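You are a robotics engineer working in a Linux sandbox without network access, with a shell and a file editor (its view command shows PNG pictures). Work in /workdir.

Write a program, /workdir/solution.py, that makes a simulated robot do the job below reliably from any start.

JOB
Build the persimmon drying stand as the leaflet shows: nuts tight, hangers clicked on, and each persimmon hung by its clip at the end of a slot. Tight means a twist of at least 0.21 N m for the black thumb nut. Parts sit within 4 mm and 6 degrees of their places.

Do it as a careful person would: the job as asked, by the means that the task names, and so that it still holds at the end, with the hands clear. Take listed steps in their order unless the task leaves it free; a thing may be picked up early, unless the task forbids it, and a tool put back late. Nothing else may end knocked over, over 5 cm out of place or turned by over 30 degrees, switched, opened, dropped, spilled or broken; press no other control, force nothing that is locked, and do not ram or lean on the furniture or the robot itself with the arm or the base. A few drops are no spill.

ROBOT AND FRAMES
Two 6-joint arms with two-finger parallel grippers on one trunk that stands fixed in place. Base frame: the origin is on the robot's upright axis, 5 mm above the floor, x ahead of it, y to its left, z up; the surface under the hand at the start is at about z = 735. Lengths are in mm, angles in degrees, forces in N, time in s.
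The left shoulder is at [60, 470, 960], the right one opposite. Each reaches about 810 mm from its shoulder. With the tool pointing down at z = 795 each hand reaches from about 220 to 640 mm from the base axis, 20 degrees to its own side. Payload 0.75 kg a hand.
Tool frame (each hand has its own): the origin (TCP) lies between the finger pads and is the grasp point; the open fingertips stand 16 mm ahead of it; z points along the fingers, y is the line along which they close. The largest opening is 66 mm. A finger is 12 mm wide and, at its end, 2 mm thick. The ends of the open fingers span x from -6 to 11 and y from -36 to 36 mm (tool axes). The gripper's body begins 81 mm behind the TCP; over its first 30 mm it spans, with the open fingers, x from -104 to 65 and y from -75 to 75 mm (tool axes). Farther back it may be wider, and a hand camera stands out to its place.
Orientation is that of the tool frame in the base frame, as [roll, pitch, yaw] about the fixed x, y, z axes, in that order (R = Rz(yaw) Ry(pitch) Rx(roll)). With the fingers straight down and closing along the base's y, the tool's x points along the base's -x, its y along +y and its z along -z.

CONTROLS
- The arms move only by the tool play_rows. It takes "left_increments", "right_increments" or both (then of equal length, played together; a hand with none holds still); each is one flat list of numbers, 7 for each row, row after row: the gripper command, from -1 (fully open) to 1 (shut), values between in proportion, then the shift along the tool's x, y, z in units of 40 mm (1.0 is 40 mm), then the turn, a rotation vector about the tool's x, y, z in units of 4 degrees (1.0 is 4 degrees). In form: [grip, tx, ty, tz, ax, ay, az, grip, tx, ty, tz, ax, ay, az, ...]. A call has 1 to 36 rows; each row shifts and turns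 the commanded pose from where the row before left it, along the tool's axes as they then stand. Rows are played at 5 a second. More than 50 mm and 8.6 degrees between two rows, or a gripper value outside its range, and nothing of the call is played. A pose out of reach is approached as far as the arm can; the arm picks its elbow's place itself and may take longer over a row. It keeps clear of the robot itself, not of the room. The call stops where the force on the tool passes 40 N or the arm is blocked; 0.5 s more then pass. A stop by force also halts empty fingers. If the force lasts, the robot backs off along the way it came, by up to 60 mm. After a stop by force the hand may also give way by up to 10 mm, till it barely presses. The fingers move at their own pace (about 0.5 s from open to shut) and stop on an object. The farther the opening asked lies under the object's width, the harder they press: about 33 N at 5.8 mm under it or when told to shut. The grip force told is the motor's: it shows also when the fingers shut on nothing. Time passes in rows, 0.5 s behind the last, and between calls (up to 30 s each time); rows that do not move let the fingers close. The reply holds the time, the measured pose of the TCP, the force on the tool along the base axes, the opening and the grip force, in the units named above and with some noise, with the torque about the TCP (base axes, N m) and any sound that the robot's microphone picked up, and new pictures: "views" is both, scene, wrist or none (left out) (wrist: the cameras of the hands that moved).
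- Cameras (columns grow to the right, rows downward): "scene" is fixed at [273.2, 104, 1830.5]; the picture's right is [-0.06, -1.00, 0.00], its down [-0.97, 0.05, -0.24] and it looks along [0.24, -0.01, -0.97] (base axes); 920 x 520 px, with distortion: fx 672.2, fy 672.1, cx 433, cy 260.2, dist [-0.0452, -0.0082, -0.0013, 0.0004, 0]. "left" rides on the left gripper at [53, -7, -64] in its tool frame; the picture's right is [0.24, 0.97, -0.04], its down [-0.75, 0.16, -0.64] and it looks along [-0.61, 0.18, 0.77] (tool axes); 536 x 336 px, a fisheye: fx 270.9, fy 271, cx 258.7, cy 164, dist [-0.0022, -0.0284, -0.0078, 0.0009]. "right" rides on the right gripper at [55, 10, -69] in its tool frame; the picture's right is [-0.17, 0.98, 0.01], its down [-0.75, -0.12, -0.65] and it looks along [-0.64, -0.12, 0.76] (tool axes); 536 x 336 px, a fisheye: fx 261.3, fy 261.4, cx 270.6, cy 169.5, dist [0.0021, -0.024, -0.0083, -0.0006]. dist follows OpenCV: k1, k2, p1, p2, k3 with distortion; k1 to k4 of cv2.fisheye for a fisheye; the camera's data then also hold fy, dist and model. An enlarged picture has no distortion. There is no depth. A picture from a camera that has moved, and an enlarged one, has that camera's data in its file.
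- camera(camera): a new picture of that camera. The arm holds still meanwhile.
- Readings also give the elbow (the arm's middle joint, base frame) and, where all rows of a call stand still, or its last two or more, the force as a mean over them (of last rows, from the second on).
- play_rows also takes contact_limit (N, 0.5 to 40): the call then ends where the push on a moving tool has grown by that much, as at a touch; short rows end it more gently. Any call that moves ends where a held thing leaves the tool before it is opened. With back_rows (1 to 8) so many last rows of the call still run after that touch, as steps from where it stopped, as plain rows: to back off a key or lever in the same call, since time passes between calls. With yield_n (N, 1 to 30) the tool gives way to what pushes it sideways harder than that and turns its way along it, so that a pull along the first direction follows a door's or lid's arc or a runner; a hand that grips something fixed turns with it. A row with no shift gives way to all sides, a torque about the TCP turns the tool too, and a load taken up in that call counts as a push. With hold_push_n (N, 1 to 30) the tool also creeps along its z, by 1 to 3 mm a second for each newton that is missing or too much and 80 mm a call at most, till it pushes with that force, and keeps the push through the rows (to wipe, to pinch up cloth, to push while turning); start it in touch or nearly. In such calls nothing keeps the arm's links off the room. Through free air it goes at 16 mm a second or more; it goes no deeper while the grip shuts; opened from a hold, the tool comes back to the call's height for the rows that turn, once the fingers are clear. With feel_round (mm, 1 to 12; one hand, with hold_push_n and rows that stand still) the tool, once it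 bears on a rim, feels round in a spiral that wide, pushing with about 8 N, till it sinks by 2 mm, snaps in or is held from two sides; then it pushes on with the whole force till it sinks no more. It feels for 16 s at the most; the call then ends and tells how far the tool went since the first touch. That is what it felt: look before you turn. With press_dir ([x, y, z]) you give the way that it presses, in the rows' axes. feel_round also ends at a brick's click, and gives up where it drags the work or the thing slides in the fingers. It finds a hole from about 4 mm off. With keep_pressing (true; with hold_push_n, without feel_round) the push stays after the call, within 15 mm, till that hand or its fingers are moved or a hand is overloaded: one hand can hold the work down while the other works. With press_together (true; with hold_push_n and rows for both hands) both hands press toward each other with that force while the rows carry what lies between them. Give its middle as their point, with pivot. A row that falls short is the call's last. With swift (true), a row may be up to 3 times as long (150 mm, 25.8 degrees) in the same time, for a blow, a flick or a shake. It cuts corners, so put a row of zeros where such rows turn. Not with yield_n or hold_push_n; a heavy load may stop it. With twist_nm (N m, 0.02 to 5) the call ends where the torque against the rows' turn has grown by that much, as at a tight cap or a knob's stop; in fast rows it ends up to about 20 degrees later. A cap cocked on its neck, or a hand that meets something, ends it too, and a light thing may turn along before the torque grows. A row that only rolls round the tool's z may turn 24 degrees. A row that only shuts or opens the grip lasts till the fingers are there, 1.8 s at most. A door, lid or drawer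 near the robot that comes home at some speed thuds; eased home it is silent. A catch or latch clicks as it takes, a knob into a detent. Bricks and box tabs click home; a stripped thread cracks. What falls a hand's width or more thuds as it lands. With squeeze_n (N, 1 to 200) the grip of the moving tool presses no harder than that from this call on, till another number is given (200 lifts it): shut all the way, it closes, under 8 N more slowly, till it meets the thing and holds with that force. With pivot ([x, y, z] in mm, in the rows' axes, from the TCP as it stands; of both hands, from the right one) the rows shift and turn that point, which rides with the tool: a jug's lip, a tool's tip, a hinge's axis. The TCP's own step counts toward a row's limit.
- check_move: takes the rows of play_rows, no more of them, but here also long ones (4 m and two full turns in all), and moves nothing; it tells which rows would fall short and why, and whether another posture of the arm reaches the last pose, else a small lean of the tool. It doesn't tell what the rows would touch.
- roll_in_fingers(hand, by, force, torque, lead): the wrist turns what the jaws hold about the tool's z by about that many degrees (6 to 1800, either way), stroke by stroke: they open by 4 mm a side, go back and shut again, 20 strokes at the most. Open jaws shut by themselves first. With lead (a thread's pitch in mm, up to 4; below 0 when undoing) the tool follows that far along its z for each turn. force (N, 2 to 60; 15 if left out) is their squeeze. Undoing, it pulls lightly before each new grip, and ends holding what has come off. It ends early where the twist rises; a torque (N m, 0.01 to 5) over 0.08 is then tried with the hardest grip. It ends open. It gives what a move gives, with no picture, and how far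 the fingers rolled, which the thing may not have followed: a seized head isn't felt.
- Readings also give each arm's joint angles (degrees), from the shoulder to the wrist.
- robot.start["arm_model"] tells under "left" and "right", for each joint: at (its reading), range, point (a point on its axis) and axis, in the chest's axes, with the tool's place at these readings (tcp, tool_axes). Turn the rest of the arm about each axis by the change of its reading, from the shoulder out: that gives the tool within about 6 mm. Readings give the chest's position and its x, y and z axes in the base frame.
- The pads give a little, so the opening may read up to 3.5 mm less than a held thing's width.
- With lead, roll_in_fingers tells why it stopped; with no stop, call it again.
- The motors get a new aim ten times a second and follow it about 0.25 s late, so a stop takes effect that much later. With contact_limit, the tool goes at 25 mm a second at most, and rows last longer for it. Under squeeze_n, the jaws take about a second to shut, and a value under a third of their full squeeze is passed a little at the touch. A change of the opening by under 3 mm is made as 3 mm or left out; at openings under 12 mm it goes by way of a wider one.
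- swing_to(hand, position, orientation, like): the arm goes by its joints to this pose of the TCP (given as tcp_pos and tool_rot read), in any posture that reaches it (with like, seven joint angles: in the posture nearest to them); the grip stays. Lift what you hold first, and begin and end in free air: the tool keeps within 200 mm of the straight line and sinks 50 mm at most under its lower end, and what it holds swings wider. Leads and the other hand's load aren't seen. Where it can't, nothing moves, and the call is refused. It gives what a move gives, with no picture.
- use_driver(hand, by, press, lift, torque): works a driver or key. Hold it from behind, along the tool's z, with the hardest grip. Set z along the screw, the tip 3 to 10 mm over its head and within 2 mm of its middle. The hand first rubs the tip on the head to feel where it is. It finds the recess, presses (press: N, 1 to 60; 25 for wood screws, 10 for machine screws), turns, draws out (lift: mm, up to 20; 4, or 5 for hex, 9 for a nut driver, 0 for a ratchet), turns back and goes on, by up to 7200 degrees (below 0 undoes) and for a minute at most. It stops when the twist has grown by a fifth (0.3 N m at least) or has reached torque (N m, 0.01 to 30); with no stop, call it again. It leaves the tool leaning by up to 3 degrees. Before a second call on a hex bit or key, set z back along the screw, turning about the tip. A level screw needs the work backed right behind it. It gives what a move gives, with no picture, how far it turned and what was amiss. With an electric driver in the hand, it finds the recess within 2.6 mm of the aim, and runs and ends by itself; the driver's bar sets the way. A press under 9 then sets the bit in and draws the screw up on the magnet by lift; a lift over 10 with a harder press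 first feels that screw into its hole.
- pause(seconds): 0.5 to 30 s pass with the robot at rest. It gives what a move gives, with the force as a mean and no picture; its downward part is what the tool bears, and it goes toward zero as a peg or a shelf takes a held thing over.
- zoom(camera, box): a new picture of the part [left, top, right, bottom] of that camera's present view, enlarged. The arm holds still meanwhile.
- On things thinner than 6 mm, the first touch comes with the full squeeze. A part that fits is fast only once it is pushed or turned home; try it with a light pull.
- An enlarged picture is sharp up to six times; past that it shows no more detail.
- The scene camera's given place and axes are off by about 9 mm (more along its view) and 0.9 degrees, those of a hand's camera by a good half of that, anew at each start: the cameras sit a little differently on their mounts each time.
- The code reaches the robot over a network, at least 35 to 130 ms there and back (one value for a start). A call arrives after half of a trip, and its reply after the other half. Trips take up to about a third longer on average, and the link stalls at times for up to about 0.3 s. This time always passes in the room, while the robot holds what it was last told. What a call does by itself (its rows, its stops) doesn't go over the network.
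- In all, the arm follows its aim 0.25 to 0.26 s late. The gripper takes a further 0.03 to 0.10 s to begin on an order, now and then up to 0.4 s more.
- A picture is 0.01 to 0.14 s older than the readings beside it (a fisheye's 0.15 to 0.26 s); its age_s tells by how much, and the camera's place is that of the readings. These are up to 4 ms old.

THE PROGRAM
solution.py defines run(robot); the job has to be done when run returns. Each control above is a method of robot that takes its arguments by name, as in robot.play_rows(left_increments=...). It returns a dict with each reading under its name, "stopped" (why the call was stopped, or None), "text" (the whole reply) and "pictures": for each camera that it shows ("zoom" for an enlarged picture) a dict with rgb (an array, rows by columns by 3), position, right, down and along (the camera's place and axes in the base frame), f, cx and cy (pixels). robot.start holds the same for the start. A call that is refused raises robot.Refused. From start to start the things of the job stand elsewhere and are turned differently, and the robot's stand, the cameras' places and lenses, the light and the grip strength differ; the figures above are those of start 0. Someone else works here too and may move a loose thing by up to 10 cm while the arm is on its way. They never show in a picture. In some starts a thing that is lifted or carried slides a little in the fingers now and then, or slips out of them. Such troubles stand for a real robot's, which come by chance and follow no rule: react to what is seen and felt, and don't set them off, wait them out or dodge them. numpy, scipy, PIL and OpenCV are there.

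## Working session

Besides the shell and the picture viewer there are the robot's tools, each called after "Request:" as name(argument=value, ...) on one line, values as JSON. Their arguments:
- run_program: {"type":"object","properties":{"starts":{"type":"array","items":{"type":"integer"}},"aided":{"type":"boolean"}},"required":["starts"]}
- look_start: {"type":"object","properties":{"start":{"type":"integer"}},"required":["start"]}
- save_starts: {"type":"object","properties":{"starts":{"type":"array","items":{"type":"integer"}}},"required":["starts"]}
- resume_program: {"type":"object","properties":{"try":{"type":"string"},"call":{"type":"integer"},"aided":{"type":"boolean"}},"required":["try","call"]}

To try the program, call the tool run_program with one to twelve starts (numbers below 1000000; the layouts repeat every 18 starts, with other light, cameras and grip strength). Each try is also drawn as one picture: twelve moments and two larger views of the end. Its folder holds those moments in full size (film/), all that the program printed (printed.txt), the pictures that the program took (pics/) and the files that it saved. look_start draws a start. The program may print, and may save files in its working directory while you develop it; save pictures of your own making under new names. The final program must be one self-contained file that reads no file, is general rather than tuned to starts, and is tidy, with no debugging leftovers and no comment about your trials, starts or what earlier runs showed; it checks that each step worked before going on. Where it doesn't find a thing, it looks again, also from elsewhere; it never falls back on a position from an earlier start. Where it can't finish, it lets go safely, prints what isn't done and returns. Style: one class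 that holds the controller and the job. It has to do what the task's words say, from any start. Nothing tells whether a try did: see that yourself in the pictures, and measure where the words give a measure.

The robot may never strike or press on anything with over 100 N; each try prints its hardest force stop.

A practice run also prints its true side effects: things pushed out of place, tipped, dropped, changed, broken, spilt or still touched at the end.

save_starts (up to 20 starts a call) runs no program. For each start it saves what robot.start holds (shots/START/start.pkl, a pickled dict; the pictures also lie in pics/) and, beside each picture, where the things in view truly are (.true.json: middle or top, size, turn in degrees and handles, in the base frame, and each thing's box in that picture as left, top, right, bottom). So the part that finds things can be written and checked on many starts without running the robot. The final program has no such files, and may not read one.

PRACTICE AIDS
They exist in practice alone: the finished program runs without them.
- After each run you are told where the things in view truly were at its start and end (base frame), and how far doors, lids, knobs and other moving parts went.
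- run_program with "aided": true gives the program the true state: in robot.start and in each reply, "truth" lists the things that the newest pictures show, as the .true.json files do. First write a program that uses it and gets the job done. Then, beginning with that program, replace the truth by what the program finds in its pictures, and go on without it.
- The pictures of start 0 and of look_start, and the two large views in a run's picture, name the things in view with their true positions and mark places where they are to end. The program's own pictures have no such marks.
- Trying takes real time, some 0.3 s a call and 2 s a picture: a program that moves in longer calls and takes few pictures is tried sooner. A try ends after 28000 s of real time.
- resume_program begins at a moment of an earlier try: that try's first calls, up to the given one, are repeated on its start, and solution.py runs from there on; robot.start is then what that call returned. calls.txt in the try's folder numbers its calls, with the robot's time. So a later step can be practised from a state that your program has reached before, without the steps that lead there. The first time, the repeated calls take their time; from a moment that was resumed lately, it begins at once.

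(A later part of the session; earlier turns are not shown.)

View /workdir/tmp/m0.jpg

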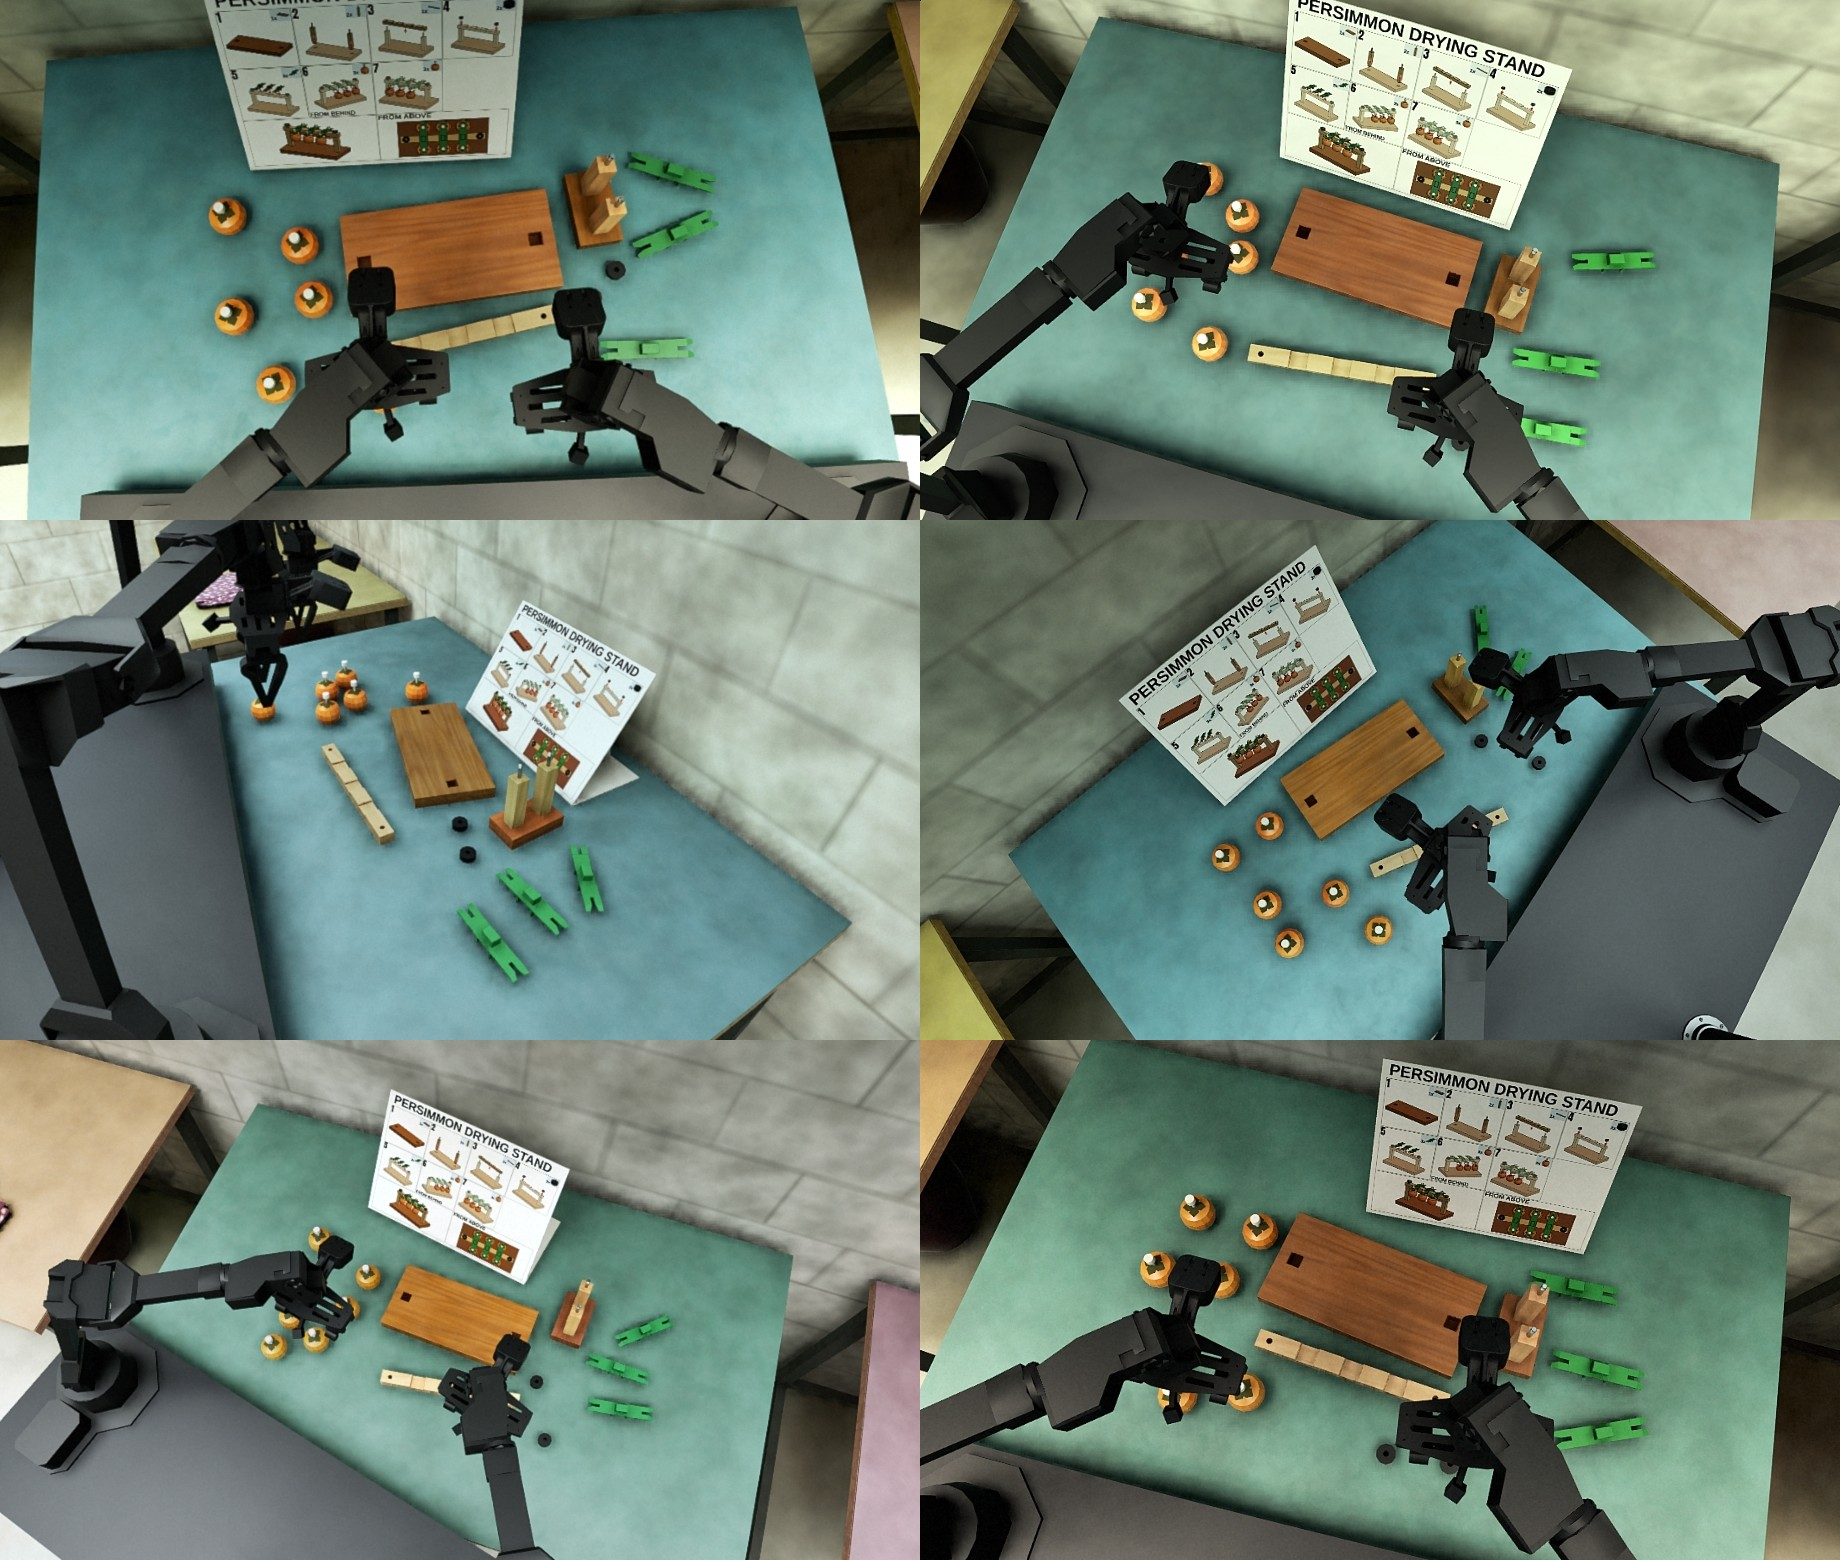

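View /workdir/tmp/m1.jpg

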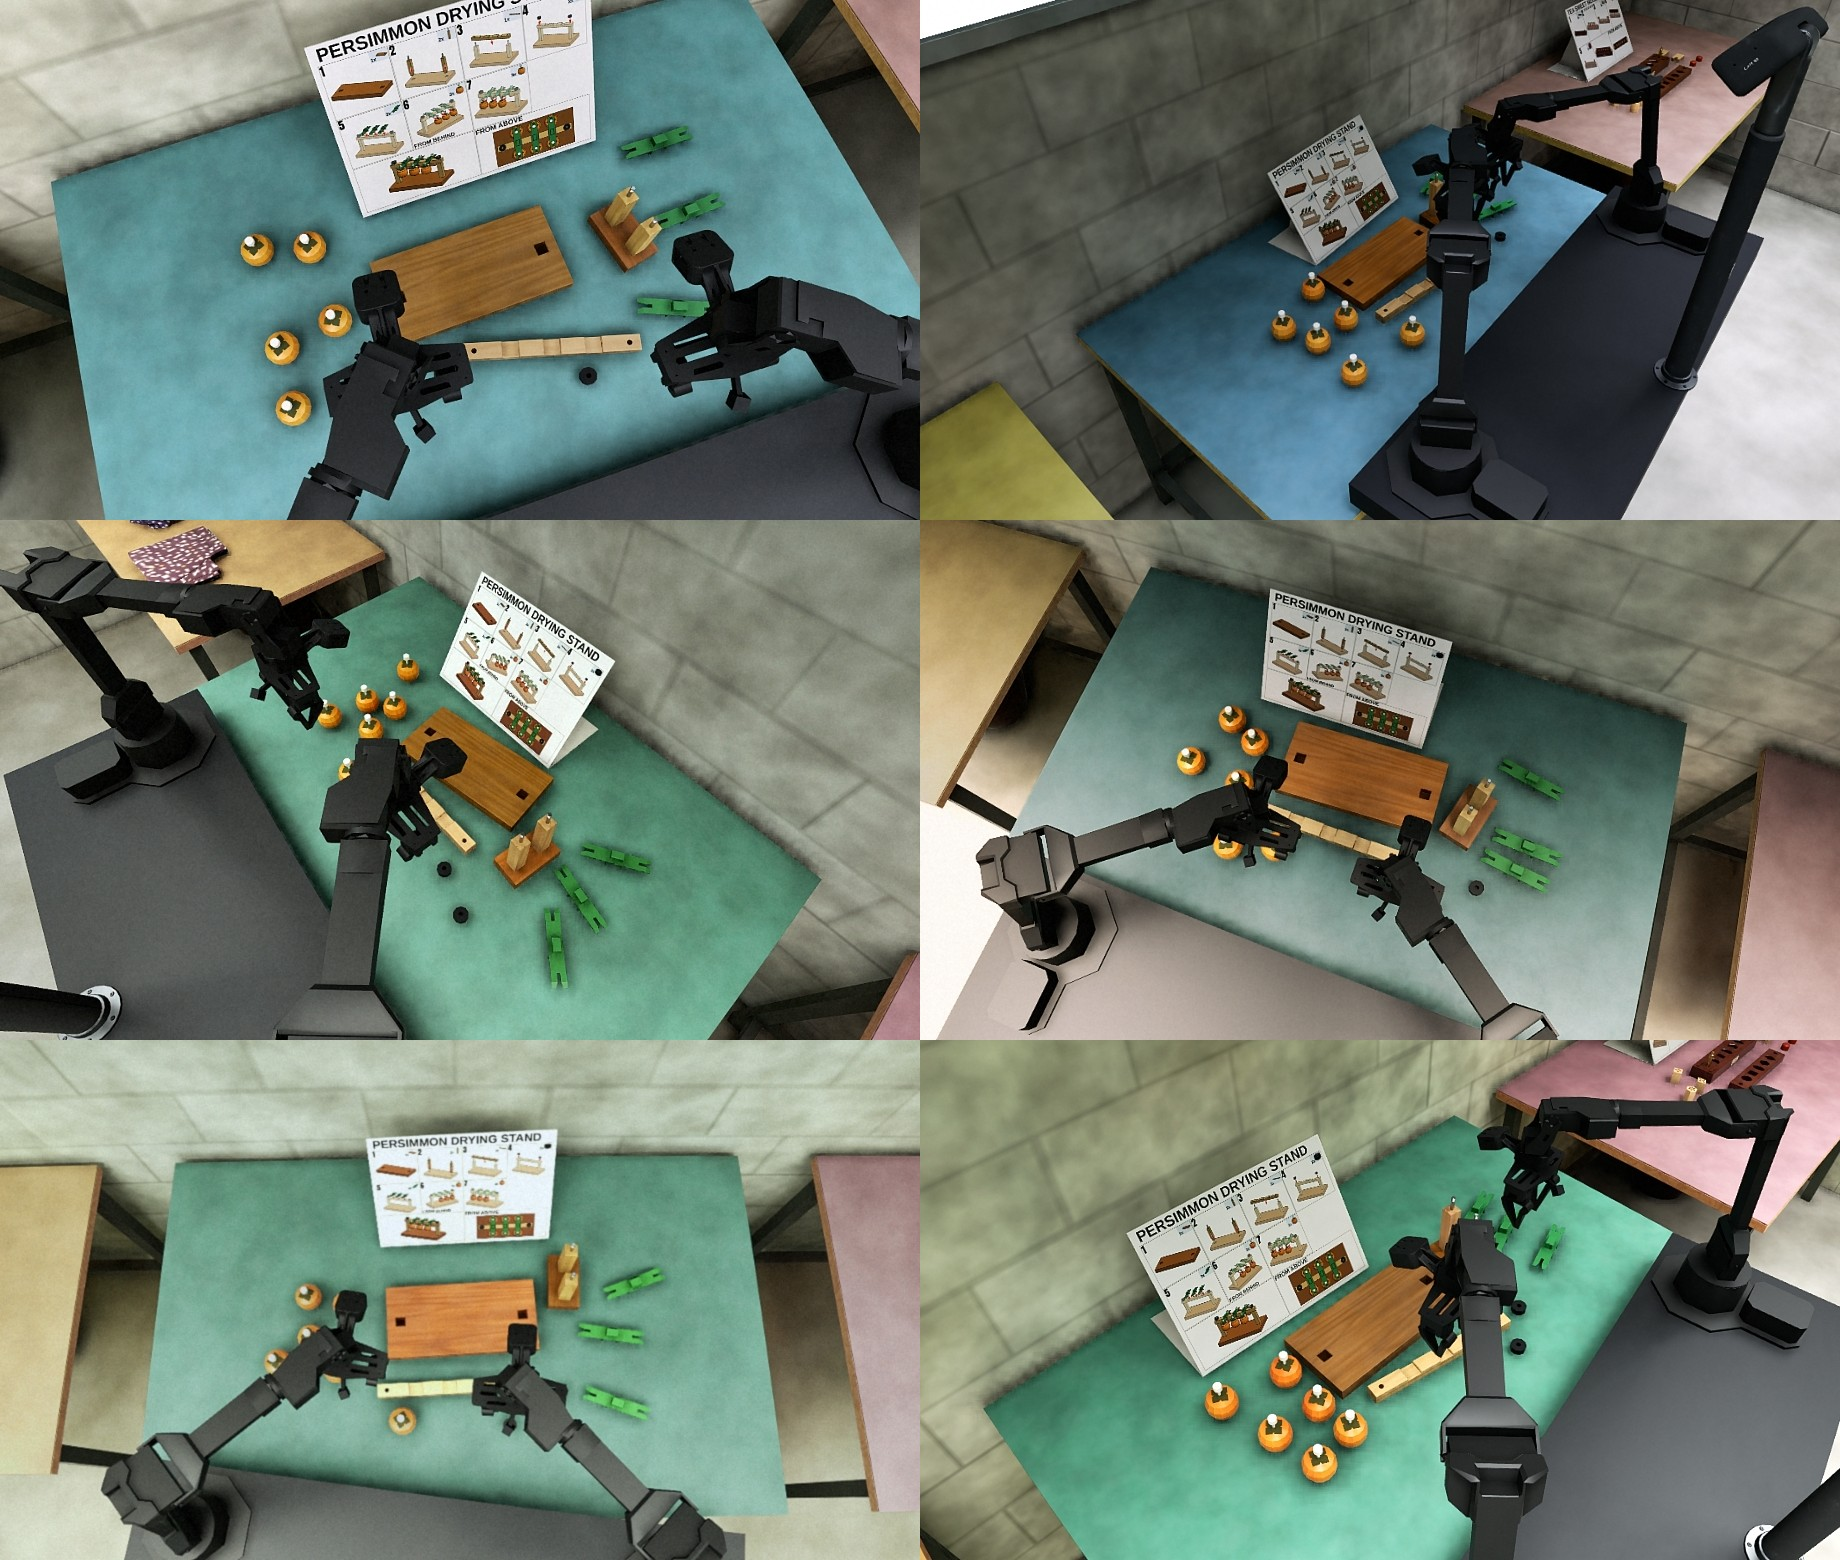

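View /workdir/tmp/m2.jpg

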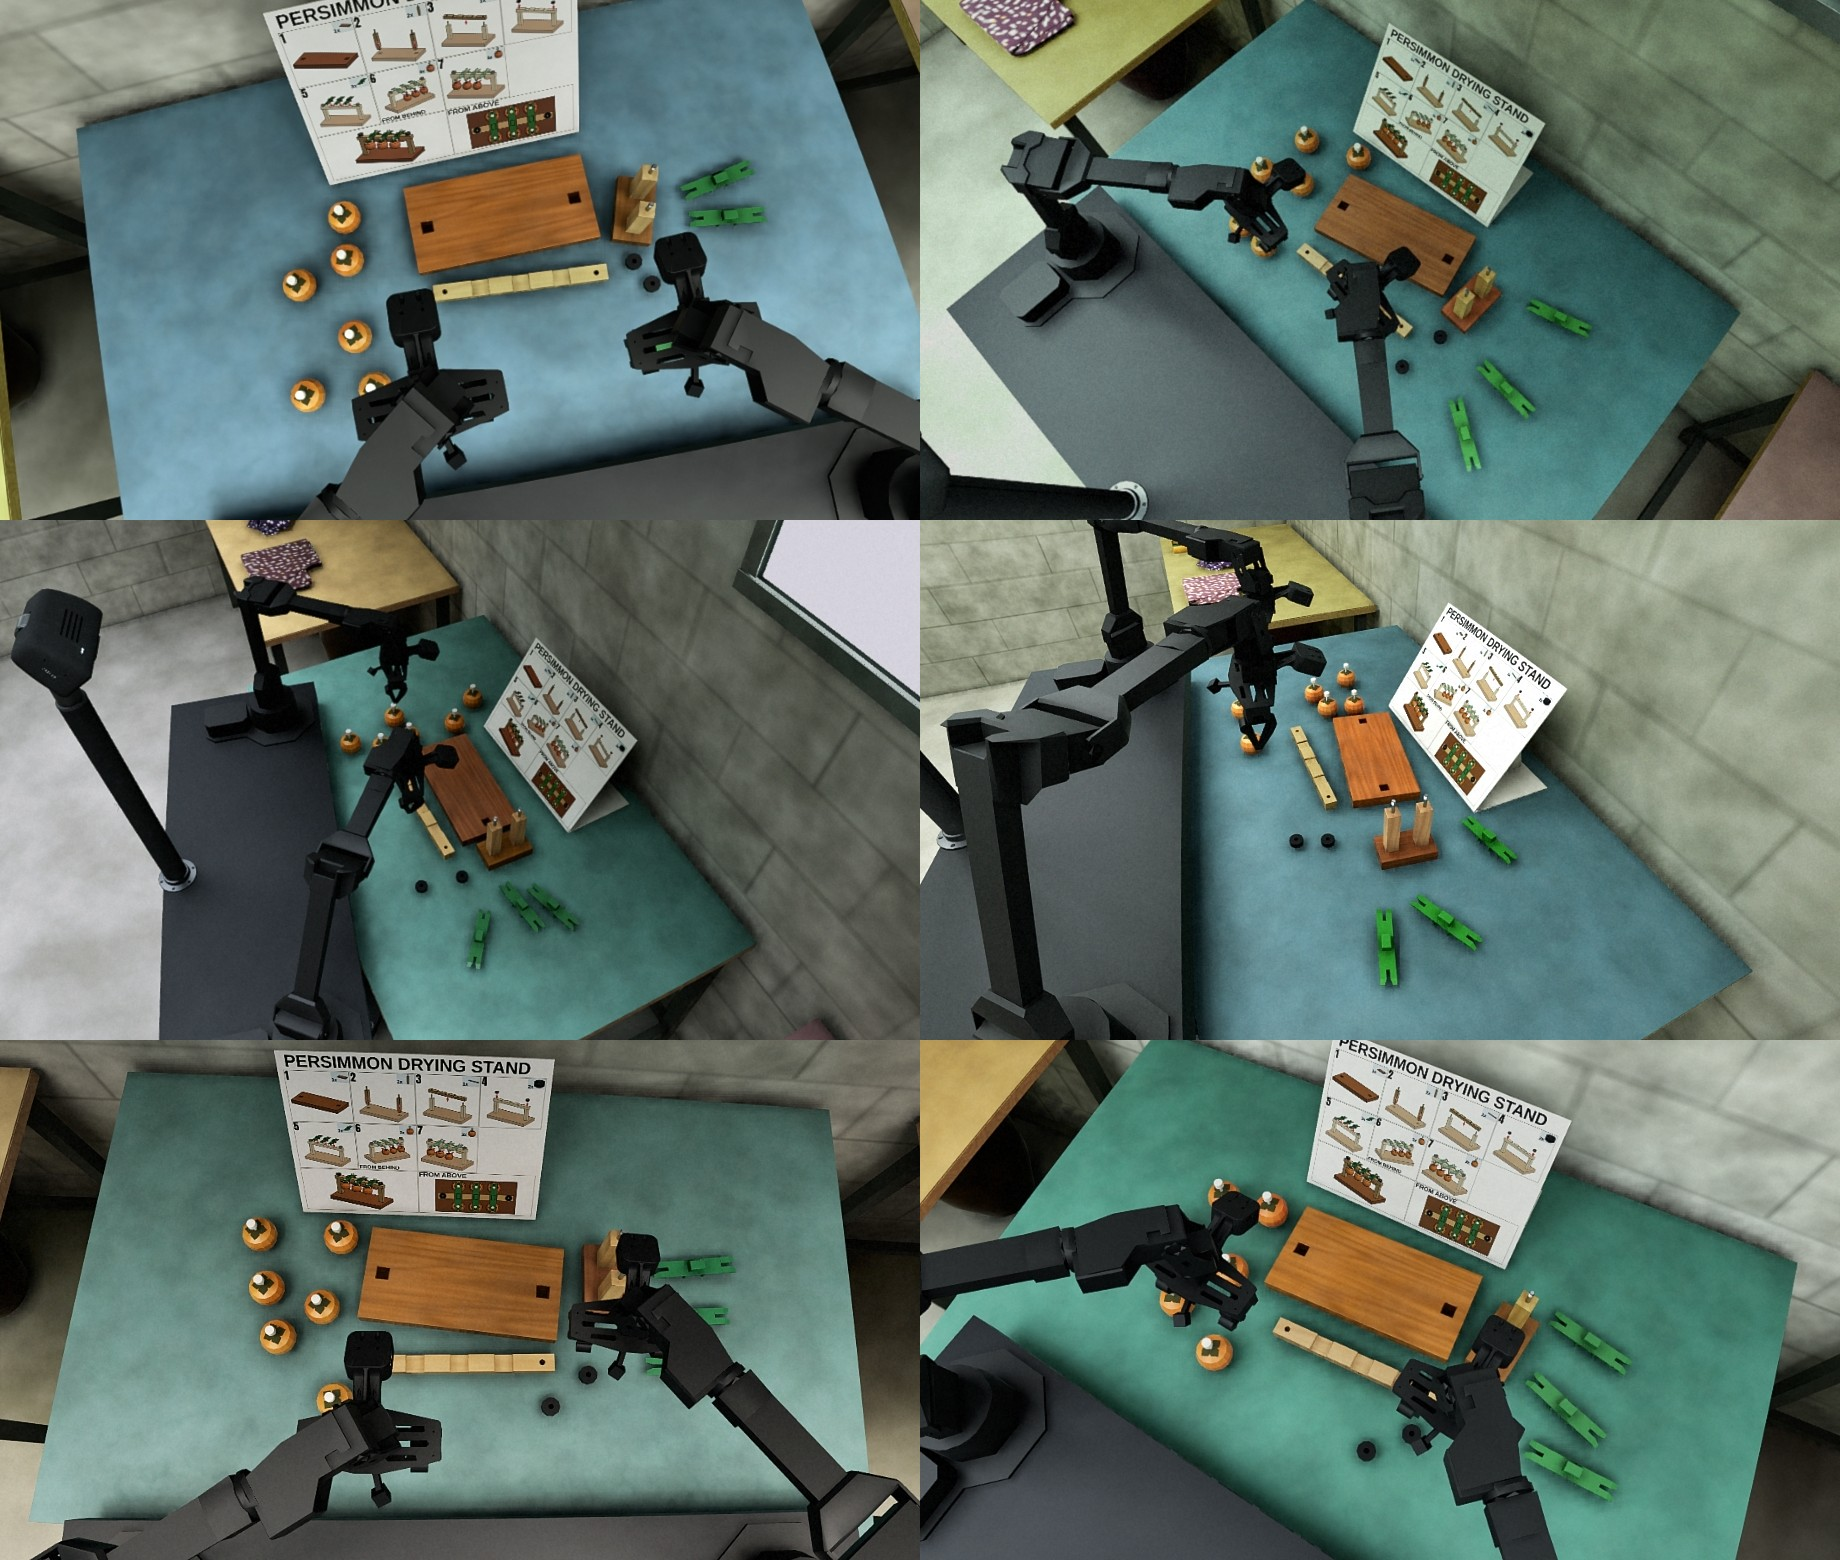

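```bash
cd /workdir && python3 -c "
import json,pickle,numpy as np
np.set_printoptions(precision=2,suppress=True,linewidth=200)
A={}
for s in range(18):
    d=pickle.load(open(f'shots/{s}/start.pkl','rb'))
    p=d['pictures']['scene']
    th={}
    for c in ['scene','left','right']:
        for t in json.load(open(f'shots/{s}/pics/000_{c}.true.json'))['things']:
            th[(t['name'],tuple(t['centre']))]=t
    so=[t for t in th.values() if 'sole' in t['name']][0]
    be=[t for t in th.values() if 'beam' in t['name']][0]
    print(s,p['position'],p['along'],p['f'],'| sole',so['centre'],so['size'][0],so['yaw'],'| beam',be['centre'][:2],be['yaw'], len(th))
    for t in th.values(): A.setdefault(t['name'],[]).append(t['centre']+[t['yaw'],t['tilt']]+[x/so['size'][0] *330 for x in t['size']])
for k,v in A.items():
    v=np.array(v); print(k,len(v),v.min(0),v.max(0),v.mean(0)[5:])
"
```

```text
0 [ 273.2  104.  1830.5] [ 0.24 -0.01 -0.97] 672.2 | sole [538.0, 56.0, 749.0] 348.0 -84.0 | beam [398.0, 50.0] -79.0 15
1 [ 261.8  -55.4 1839.8] [ 0.27  0.07 -0.96] 646.0 | sole [597.0, 47.0, 752.0] 341.0 -93.0 | beam [392.0, 54.0] -84.0 16
2 [ 249.7 -740.2 1397.9] [ 0.31  0.72 -0.62] 529.1 | sole [594.0, 92.0, 746.0] 323.0 -101.0 | beam [395.0, 34.0] -84.0 15
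3 [ 362.7  192.9 1799.9] [ 0.17 -0.23 -0.96] 519.8 | sole [596.0, -65.0, 754.0] 318.0 -108.0 | beam [375.0, -30.0] -121.0 16
4 [  98.1 -342.4 2101.1] [ 0.34  0.2  -0.92] 658.9 | sole [576.0, -50.0, 753.0] 314.0 -81.0 | beam [427.0, -115.0] -70.0 16
5 [ 223.8  -98.6 1795.3] [ 0.31  0.07 -0.95] 639.6 | sole [568.0, -9.0, 758.0] 352.0 -100.0 | beam [430.0, -6.0] -96.0 16
6 [ 262.2  200.7 1793.2] [ 0.29 -0.09 -0.95] 639.6 | sole [543.0, 73.0, 752.0] 310.0 -88.0 | beam [385.0, -13.0] -105.0 16
7 [-294.4 1090.  1913.9] [ 0.47 -0.63 -0.62] 672.2 | sole [573.0, -14.0, 747.0] 345.0 -95.0 | beam [425.0, 7.0] -99.0 16
8 [ 218.2 -421.5 1665.2] [ 0.34  0.43 -0.84] 460.3 | sole [613.0, 58.0, 757.0] 338.0 -77.0 | beam [465.0, 51.0] -86.0 16
9 [ 131.3 -131.2 2131.8] [ 0.31  0.12 -0.94] 658.9 | sole [596.0, 46.0, 753.0] 354.0 -86.0 | beam [450.0, 68.0] -90.0 16
10 [ 175.3  -34.4 2162.3] [ 0.26  0.03 -0.96] 658.9 | sole [566.0, 6.0, 748.0] 335.0 -80.0 | beam [409.0, 13.0] -80.0 15
11 [  56.1  658.  1832.7] [ 0.39 -0.53 -0.75] 672.2 | sole [586.0, -63.0, 757.0] 356.0 -99.0 | beam [432.0, -67.0] -109.0 16
12 [ 311.6  115.3 1808. ] [ 0.19 -0.03 -0.98] 639.7 | sole [610.0, 43.0, 753.0] 313.0 -88.0 | beam [486.0, 31.0] -92.0 16
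13 [ 159.8 -383.7 2111.4] [ 0.26  0.25 -0.93] 638.3 | sole [578.0, 43.0, 761.0] 339.0 -76.0 | beam [415.0, 16.0] -86.0 16
14 [ 236.6 -952.8 2180.1] [ 0.15  0.61 -0.78] 665.5 | sole [529.0, 162.0, 757.0] 341.0 -80.0 | beam [401.0, 111.0] -76.0 16
15 [ 341.3 -698.4 1449.5] [ 0.22  0.7  -0.68] 459.8 | sole [591.0, 102.0, 746.0] 305.0 -95.0 | beam [446.0, 111.0] -84.0 16
16 [ 249.3   -3.6 1835.8] [ 0.27  0.   -0.96] 646.0 | sole [566.0, -1.0, 760.0] 343.0 -97.0 | beam [425.0, 5.0] -90.0 16
17 [ 210.6 -155.  1758.4] [ 0.35  0.2  -0.92] 628.1 | sole [596.0, 95.0, 746.0] 347.0 -83.0 | beam [456.0, 32.0] -84.0 16
drying stand sole 18 [ 529.    -65.    746.   -108.      0.    330.    159.58   25.54] [613.   162.   761.   -76.     0.   330.   160.65  26.36] [330.   160.01  25.97]
notched beam 18 [ 375.   -115.    744.   -121.      0.    309.25   27.5    21.56] [486.   111.   759.   -70.     0.   310.65  28.47  22.48] [309.99  27.95  22.08]
stand post 36 [ 494.   -336.    811.    -99.      0.     25.54   25.54  156.47] [733.   -53.   834.   176.     0.    26.36  26.36 157.58] [ 25.97  25.97 156.95]
peeled persimmon 108 [ 250.    104.    769.   -142.      0.     56.63   56.63   75.48] [702.   482.   787.   -47.     0.    57.48  57.48  76.52] [57.1  57.1  75.89]
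black thumb nut 36 [ 299.   -338.    741.   -129.      0.     29.52   29.52   15.57] [543.   -48.   756.   -28.     0.    30.48  30.48  16.45] [29.98 29.98 16.  ]
green fruit hanger 54 [ 348.   -494.    749.    -36.      0.     27.5   143.56   32.46] [ 759.   -210.    764.     53.      0.     28.47  144.61   33.48] [ 27.95 144.12  32.93]
post block 15 [ 524.   -328.    746.   -107.      0.     69.53  119.73   25.55] [703.   -60.   761.   -77.     0.    70.45 120.52  26.36] [ 70.06 120.13  26.05]
```

```bash
cd /workdir && cat > solution.py <<'EOF'
import numpy as np, pickle
from PIL import Image
def run(robot):
    tr = robot.start['truth']
    print(type(tr), str(tr)[:1500])
    things = tr['things'] if isinstance(tr, dict) and 'things' in tr else tr
    p = robot.start['pictures']['scene']
    def proj(X):
        d = np.array(X) - p['position']
        return np.array([d@p['right'], d@p['down']]) / (d@p['along']) * p['f'] + [p['cx'], p['cy']], p['f']/(d@p['along'])
    out = []
    def z(name, X, half):
        (u, v), k = proj(X)
        h = half*k
        box = [max(0,u-h*1.6), max(0,v-h), min(919,u+h*1.6), min(519,v+h)]
        r = robot.zoom(camera='scene', box=[int(b) for b in box])
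        q = r['pictures']['zoom']
        print(name, box, {a:(b if a!='rgb' else b.shape) for a,b in q.items()}, r['text'][:300])
        Image.fromarray(q['rgb']).save(f'z_{name}.png')
        out.append((name, q))
    seen = {}
    for t in things:
        n = t['name'].split()[-1]
        seen[n] = seen.get(n, 0) + 1
        if seen[n] > (2 if n in ('hanger','persimmon') else 1): continue
        z(n+str(seen[n]), t['centre'], max(t['size'])*0.6)
        if n == 'sole':
            c = np.array(t['centre'])
            z('leaf', c + [200, 0, 130], 190)
            z('leafA', c + [170, 80, 60], 80)
            z('leafB', c + [170, -80, 60], 80)
    pickle.dump((out, tr), open('zooms.pkl', 'wb'))
EOF
```

```text
(no output)
```

Request:
run_program(starts=[16,2], aided=true)

```text
start 16: the program ran to its end; ended at 4 s after 12 calls; force stops 0; side effects: none; picture: runs/002_start16/film.png
truly, at the start (base frame, mm): drying stand sole middle [566.0, -1.0, 760.0], turned -97.0 degrees; notched beam middle [425.0, 5.0, 757.0], turned -90.0 degrees; stand post middle [538.0, -249.0, 833.0], turned 87.0 degrees; stand post middle [604.0, -252.0, 833.0], turned 176.0 degrees; peeled persimmon middle [363.0, 212.0, 786.0], turned -127.0 degrees; peeled persimmon middle [523.0, 241.0, 786.0], turned -82.0 degrees; peeled persimmon middle [651.0, 213.0, 786.0], turned -101.0 degrees; peeled persimmon middle [471.0, 313.0, 786.0], turned -67.0 degrees; peeled persimmon middle [558.0, 339.0, 786.0], turned -84.0 degrees; peeled persimmon middle [658.0, 359.0, 786.0], turned -93.0 degrees; black thumb nut middle [404.0, -214.0, 754.0], turned -59.0 degrees; black thumb nut middle [351.0, -148.0, 754.0], turned -112.0 degrees; green fruit hanger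 middle [417.0, -389.0, 763.0], turned 0.0 degrees; green fruit hanger middle [503.0, -394.0, 763.0], turned 1.0 degrees; green fruit hanger middle [593.0, -416.0, 763.0], turned 4.0 degrees; post block middle [571.0, -251.0, 760.0], turned -93.0 degrees
truly, at the end (base frame, mm): drying stand sole middle [566.0, -1.0, 760.0], turned -97.0 degrees; notched beam middle [425.0, 5.0, 757.0], turned -90.0 degrees; stand post middle [538.0, -249.0, 833.0], turned 87.0 degrees; stand post middle [604.0, -252.0, 833.0], turned 176.0 degrees; peeled persimmon middle [363.0, 212.0, 786.0], turned -127.0 degrees; peeled persimmon middle [523.0, 241.0, 786.0], turned -82.0 degrees; peeled persimmon middle [651.0, 213.0, 786.0], turned -101.0 degrees; peeled persimmon middle [471.0, 313.0, 786.0], turned -67.0 degrees; peeled persimmon middle [558.0, 339.0, 786.0], turned -84.0 degrees; peeled persimmon middle [658.0, 359.0, 786.0], turned -93.0 degrees; black thumb nut middle [404.0, -214.0, 754.0], turned -59.0 degrees; black thumb nut middle [351.0, -148.0, 754.0], turned -112.0 degrees; green fruit hanger middle [417.0, -389.0, 763.0], turned 0.0 degrees; green fruit hanger middle [503.0, -394.0, 763.0], turned 1.0 degrees; green fruit hanger middle [593.0, -416.0, 763.0], turned 4.0 degrees; post block middle [571.0, -251.0, 760.0], turned -93.0 degrees
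: array([ 0.0017, -1.    ,  0.    ]), 'down': array([-0.962 , -0.0017, -0.2732]), 'along': array([ 2.732e-01,  5.000e-04, -9.620e-01]), 'f': 5698.0, 'cx': 1653.7, 'cy': -709.3, 'age_s': 0.029, 'rgb': (518, 920, 3)} 8.82 times; it has an f, cx and cy of its own
persimmon2 [np.float64(281.05542083453656), np.float64(244.12350576934244), np.float64(371.3806898778853), np.float64(300.57679892143545)] {'position': array([ 249.3,   -3.6, 1835.8]), 'right': array([ 0.0017, -1.    ,  0.    ]), 'down': array([-0.962 , -0.0017, -0.2732]), 'along': array([ 2.732e-01,  5.000e-04, -9.620e-01]), 'f': 5947.7, 'cx': 1805.6, 'cy': 135.1, 'age_s': 0.032, 'rgb': (518, 920, 3)} 9.21 times; it has an f, cx and cy of its own
nut1 [np.float64(579.5219504588279), np.float64(335.2501880352009), np.float64(615.030011941446), np.float64(357.44272646183714)] {'position': array([ 249.3,   -3.6, 1835.8]), 'right': array([ 0.0017, -1.    ,  0.    ]), 'down': array([-0.962 , -0.0017, -0.2732]), 'along': array([ 2.732e-01,  5.000e-04, -9.620e-01]), 'f': 9721.8, 'cx': -1433.8, 'cy': -1058.7, 'age_s': 0.035, 'rgb': (518, 920, 3)} 15.05 times; it has an f, cx and cy of its own
hanger1 [np.float64(616.4778551838046), np.float64(284.02666705293694), np.float64(789.1191310396539), np.float64(391.9274644628427)] {'position': array([ 249.3,   -3.6, 1835.8]), 'right': array([ 0.0017, -1.    ,  0.    ]), 'down': array([-0.962 , -0.0017, -0.2732]), 'along': array([ 2.732e-01,  5.000e-04, -9.620e-01]), 'f': 3071.2, 'cx': -651.2, 'cy': -120.8, 'age_s': 0.048, 'rgb': (518, 920, 3)} 4.75 times; it has an f, cx and cy of its own
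hanger2 [np.float64(616.405996814746), np.float64(234.95364398017477), np.float64(785.3640210694782), np.float64(340.55240913938246)] {'position': array([ 249.3,   -3.6, 1835.8]), 'right': array([ 0.0017, -1.    ,  0.    ]), 'down': array([-0.962 , -0.0017, -0.2732]), 'along': array([ 2.732e-01,  5.000e-04, -9.620e-01]), 'f': 3115.0, 'cx': -655.9, 'cy': 120.2, 'age_s': 0.041, 'rgb': (518, 920, 3)} 4.82 times; it has an f, cx and cy of its own
block1 [np.float64(545.2214873541391), np.float64(206.72924534068054), np.float64(683.3190758535031), np.float64(293.040238152783)] {'position': array([ 249.3,   -3.6, 1835.8]), 'right': array([ 0.0017, -1.    ,  0.    ]), 'down': array([-0.962 , -0.0017, -0.2732]), 'along': array([ 2.732e-01,  5.000e-04, -9.620e-01]), 'f': 3822.6, 'cx': -387.2, 'cy': 312.9, 'age_s': 0.021, 'rgb': (518, 920, 3)} 5.92 times; it has an f, cx and cy of its own

start 2: the program ran to its end; ended at 4 s after 11 calls; force stops 0; side effects: none; picture: runs/002_start2/film.png
truly, at the start (base frame, mm): drying stand sole middle [594.0, 92.0, 746.0], turned -101.0 degrees; notched beam middle [395.0, 34.0, 744.0], turned -84.0 degrees; stand post middle [625.0, -180.0, 815.0], turned 98.0 degrees; stand post middle [687.0, -170.0, 815.0], turned 98.0 degrees; peeled persimmon middle [412.0, 307.0, 770.0], turned -105.0 degrees; peeled persimmon middle [486.0, 338.0, 770.0], turned -83.0 degrees; peeled persimmon middle [636.0, 320.0, 770.0], turned -98.0 degrees; peeled persimmon middle [274.0, 381.0, 770.0], turned -64.0 degrees; peeled persimmon middle [433.0, 407.0, 770.0], turned -104.0 degrees; peeled persimmon middle [492.0, 446.0, 770.0], turned -89.0 degrees; black thumb nut middle [524.0, -205.0, 741.0], turned -96.0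 degrees; black thumb nut middle [543.0, -132.0, 741.0], turned -92.0 degrees; green fruit hanger middle [480.0, -374.0, 749.0], turned 9.0 degrees; green fruit hanger middle [572.0, -333.0, 749.0], turned 11.0 degrees; green fruit hanger middle [678.0, -328.0, 749.0], turned -23.0 degrees
truly, at the end (base frame, mm): drying stand sole middle [594.0, 92.0, 746.0], turned -101.0 degrees; notched beam middle [395.0, 34.0, 744.0], turned -84.0 degrees; stand post middle [625.0, -180.0, 815.0], turned 98.0 degrees; stand post middle [687.0, -170.0, 815.0], turned 98.0 degrees; peeled persimmon middle [412.0, 307.0, 770.0], turned -105.0 degrees; peeled persimmon middle [486.0, 338.0, 770.0], turned -83.0 degrees; peeled persimmon middle [636.0, 320.0, 770.0], turned -98.0 degrees; peeled persimmon middle [274.0, 381.0, 770.0], turned -64.0 degrees; peeled persimmon middle [433.0, 407.0, 770.0], turned -104.0 degrees; peeled persimmon middle [492.0, 446.0, 770.0], turned -89.0 degrees; black thumb nut middle [524.0, -205.0, 741.0], turned -96.0 degrees; black thumb nut middle [543.0, -132.0, 741.0], turned -92.0 degrees; green fruit hanger middle [480.0, -374.0, 749.0], turned 9.0 degrees; green fruit hanger middle [572.0, -333.0, 749.0], turned 11.0 degrees; green fruit hanger middle [678.0, -328.0, 749.0], turned -23.0 degrees
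{'position': array([ 249.7, -740.2, 1397.9]), 'right': array([ 0.9208, -0.39  ,  0.    ]), 'down': array([-0.2409, -0.5687, -0.7865]), 'along': array([ 0.3067,  0.7242, -0.6176]), 'f': 2425.2, 'cx': 106.5, 'cy': 121.7, 'age_s': 0.026, 'rgb': (518, 920, 3)} 4.58 times; it has an f, cx and cy of its own
persimmon1 [np.float64(299.2038947124149), np.float64(170.26692032093734), np.float64(362.06144279410046), np.float64(209.55288787199078)] {'position': array([ 249.7, -740.2, 1397.9]), 'right': array([ 0.9208, -0.39  ,  0.    ]), 'down': array([-0.2409, -0.5687, -0.7865]), 'along': array([ 0.3067,  0.7242, -0.6176]), 'f': 6878.1, 'cx': 1961.6, 'cy': 1082.7, 'age_s': 0.038, 'rgb': (518, 920, 3)} 13.00 times; it has an f, cx and cy of its own
persimmon2 [np.float64(328.4093322753121), np.float64(158.1317034307778), np.float64(388.98038093389806), np.float64(195.98860884239406)] {'position': array([ 249.7, -740.2, 1397.9]), 'right': array([ 0.9208, -0.39  ,  0.    ]), 'down': array([-0.2409, -0.5687, -0.7865]), 'along': array([ 0.3067,  0.7242, -0.6176]), 'f': 7246.3, 'cx': 1661.1, 'cy': 1304.4, 'age_s': 0.027, 'rgb': (518, 920, 3)} 13.70 times; it has an f, cx and cy of its own
nut1 [np.float64(454.85276148536616), np.float64(329.8714723531435), np.float64(488.42875861577477), np.float64(350.8564705596488)] {'position': array([ 249.7, -740.2, 1397.9]), 'right': array([ 0.9208, -0.39  ,  0.    ]), 'down': array([-0.2409, -0.5687, -0.7865]), 'along': array([ 0.3067,  0.7242, -0.6176]), 'f': 7353.6, 'cx': 99.6, 'cy': -962.9, 'age_s': 0.04, 'rgb': (518, 920, 3)} 13.90 times; it has an f, cx and cy of its own
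hanger1 [np.float64(397.7073153550491), np.float64(368.5815916761609), np.float64(592.1667100332884), np.float64(490.1187133500605)] {'position': array([ 249.7, -740.2, 1397.9]), 'right': array([ 0.9208, -0.39  ,  0.    ]), 'down': array([-0.2409, -0.5687, -0.7865]), 'along': array([ 0.3067,  0.7242, -0.6176]), 'f': 2113.7, 'cx': 254.7, 'cy': -466.9, 'age_s': 0.042, 'rgb': (518, 920, 3)} 3.99 times; it has an f, cx and cy of its own
hanger2 [np.float64(446.9353587153066), np.float64(329.8118847312958), np.float64(627.2212977629108), np.float64(442.4905966360484)] {'position': array([ 249.7, -740.2, 1397.9]), 'right': array([ 0.9208, -0.39  ,  0.    ]), 'down': array([-0.2409, -0.5687, -0.7865]), 'along': array([ 0.3067,  0.7242, -0.6176]), 'f': 2305.1, 'cx': 50.0, 'cy': -336.6, 'age_s': 0.032, 'rgb': (518, 920, 3)} 4.36 times; it has an f, cx and cy of its own
```

```bash
cd /workdir && ls runs/002_start16 runs/002_start16/* | head -80; head -c 1800 runs/002_start16/printed.txt
```

```text
runs/002_start16/calls.txt
runs/002_start16/film.png
runs/002_start16/printed.txt
runs/002_start16/solution.py
runs/002_start16/z_beam1.png
runs/002_start16/z_block1.png
runs/002_start16/z_hanger1.png
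runs/002_start16/z_hanger2.png
runs/002_start16/z_leaf.png
runs/002_start16/z_leafA.png
runs/002_start16/z_leafB.png
runs/002_start16/z_nut1.png
runs/002_start16/z_persimmon1.png
runs/002_start16/z_persimmon2.png
runs/002_start16/z_post1.png
runs/002_start16/z_sole1.png
runs/002_start16/zooms.pkl

runs/002_start16:
calls.txt
film
film.png
pics
printed.txt
solution.py
z_beam1.png
z_block1.png
z_hanger1.png
z_hanger2.png
z_leaf.png
z_leafA.png
z_leafB.png
z_nut1.png
z_persimmon1.png
z_persimmon2.png
z_post1.png
z_sole1.png
zooms.pkl

runs/002_start16/film:
00_0s.png
01_0s.png
02_0s.png
03_0s.png
04_0s.png
05_0s.png
06_4s.png
07_4s.png
08_4s.png
09_4s.png
10_4s.png
11_4s.png

runs/002_start16/pics:
000_left.json
000_left.png
000_right.json
000_right.png
000_scene.json
000_scene.png
001_zoom.json
001_zoom.png
002_zoom.json
002_zoom.png
003_zoom.json
003_zoom.png
004_zoom.json
004_zoom.png
005_zoom.json
005_zoom.png
006_zoom.json
006_zoom.png
007_zoom.json
007_zoom.png
008_zoom.json
008_zoom.png
009_zoom.json
009_zoom.png
010_zoom.json
010_zoom.png
<class 'list'> [{'name': 'drying stand sole', 'centre': [566.0, -1.0, 760.0], 'size': [343.0, 166.0, 27.0], 'yaw': -97.0, 'tilt': 0, 'foot_top_z': [746.0, 773.0]}, {'name': 'notched beam', 'centre': [425.0, 5.0, 757.0], 'size': [322.0, 29.0, 23.0], 'yaw': -90.0, 'tilt': 0, 'foot_top_z': [746.0, 769.0]}, {'name': 'stand post', 'centre': [538.0, -249.0, 833.0], 'size': [27.0, 27.0, 163.0], 'yaw': 87.0, 'tilt': 0, 'foot_top_z': [751.0, 914.0]}, {'name': 'stand post', 'centre': [604.0, -252.0, 833.0], 'size': [27.0, 27.0, 163.0], 'yaw': 176.0, 'tilt': 0, 'foot_top_z': [751.0, 914.0]}, {'name': 'peeled persimmon', 'centre': [363.0, 212.0, 786.0], 'size': [59.0, 59.0, 79.0], 'yaw': -127.0, 'tilt': 0, 'foot_top_z': [746.0, 825.0]}, {'name':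 'peeled persimmon', 'centre': [523.0, 241.0, 786.0], 'size': [59.0, 59.0, 79.0], 'yaw': -82.0, 'tilt': 0, 'foot_top_z': [746.0, 825.0]}, {'name': 'peeled persimmon', 'centre': [651.0, 213.0, 786.0], 'size': [59.0, 59.0, 79.0], 'yaw': -101.0, 'tilt': 0, 'foot_top_z': [746.0, 825.0]}, {'name': 'peeled persimmon', 'centre': [471.0, 313.0, 786.0], 'size': [59.0, 59.0, 79.0], 'yaw': -67.0, 'tilt': 0, 'foot_top_z': [746.0, 825.0]}, {'name': 'peeled persimmon', 'centre': [558.0, 339.0, 786.0], 'size': [59.0, 59.0, 79.0], 'yaw': -84.0, 'tilt': 0, 'foot_top_z': [746.0, 825.0]}, {'name': 'peeled persimmon', 'centre': [658.0, 359.0, 786.0], 'size': [59.0, 59.0, 79.0], 'yaw': -93.0, 'tilt': 0, 'foot_top_z': [746.0, 825.0]}, {'name': 'black thumb nut', 'centre': [404.0, -21
sole1 [np.float64(280.7328626018681), np.float64(133.8513221399131), np.float64(660.0919838571604), np.float64(370.9507729244707)] {'position': array([ 249.3,   -3.6, 1835.8]), 'right': array([ 0.0017, -1.    ,  0.    ]), 'down': array([-0.962 , -0.0017, -0.2732]), 'along': array([ 2
```

View /workdir/runs/002_start16/z_leaf.png

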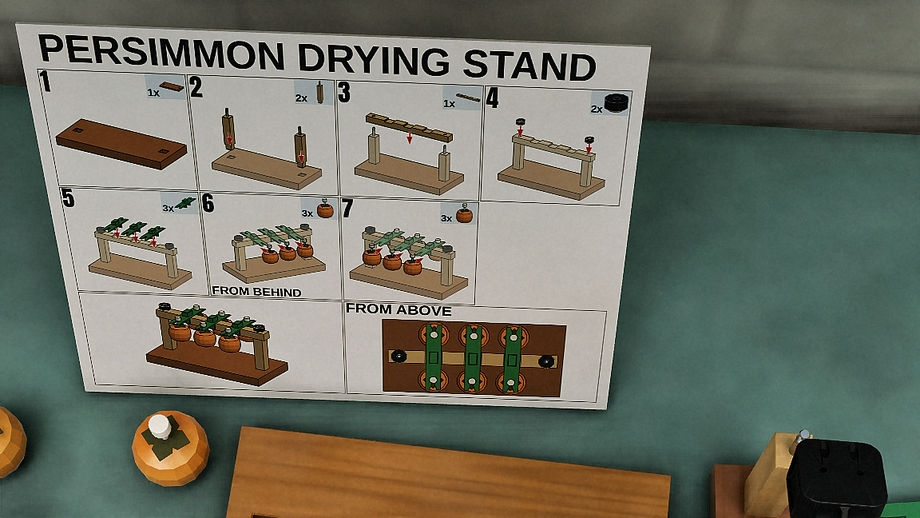

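View /workdir/runs/002_start16/z_leafA.png

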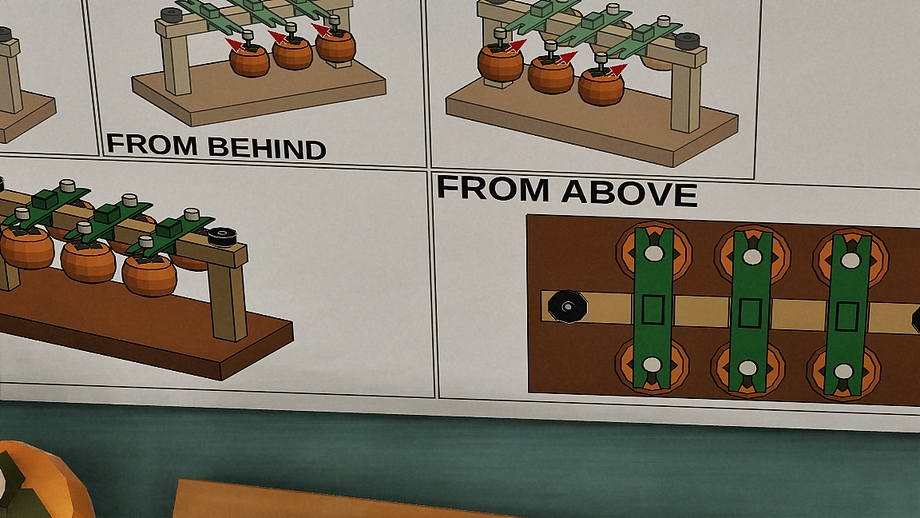

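View /workdir/runs/002_start16/z_leafB.png

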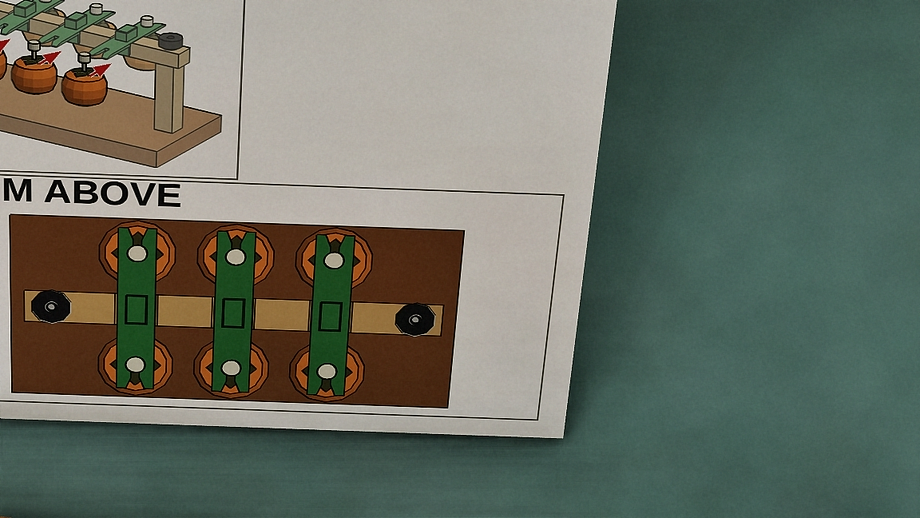

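```bash
cd /workdir && cat > tools/mont.py <<'EOF'
import sys
from PIL import Image, ImageDraw
out, cols, w = sys.argv[1], int(sys.argv[2]), int(sys.argv[3])
fs = sys.argv[4:]
ims = [Image.open(f).convert('RGB') for f in fs]
h = max(int(i.height*w/i.width) for i in ims)
rows = (len(ims)+cols-1)//cols
M = Image.new('RGB', (cols*w, rows*h))
for k, (i, f) in enumerate(zip(ims, fs)):
    j = i.resize((w, int(i.height*w/i.width)), Image.LANCZOS)
    ImageDraw.Draw(j).text((3, 3), f.split('/')[-1], fill=(255, 255, 0))
    M.paste(j, ((k % cols)*w, (k//cols)*h))
M.save(out, quality=92)
EOF
python3 tools/mont.py tmp/a.jpg 2 800 runs/002_start16/z_{hanger1,beam1,block1,nut1}.png runs/002_start2/z_{hanger1,persimmon1,post1,beam1}.png
```

```text
(no output)
```

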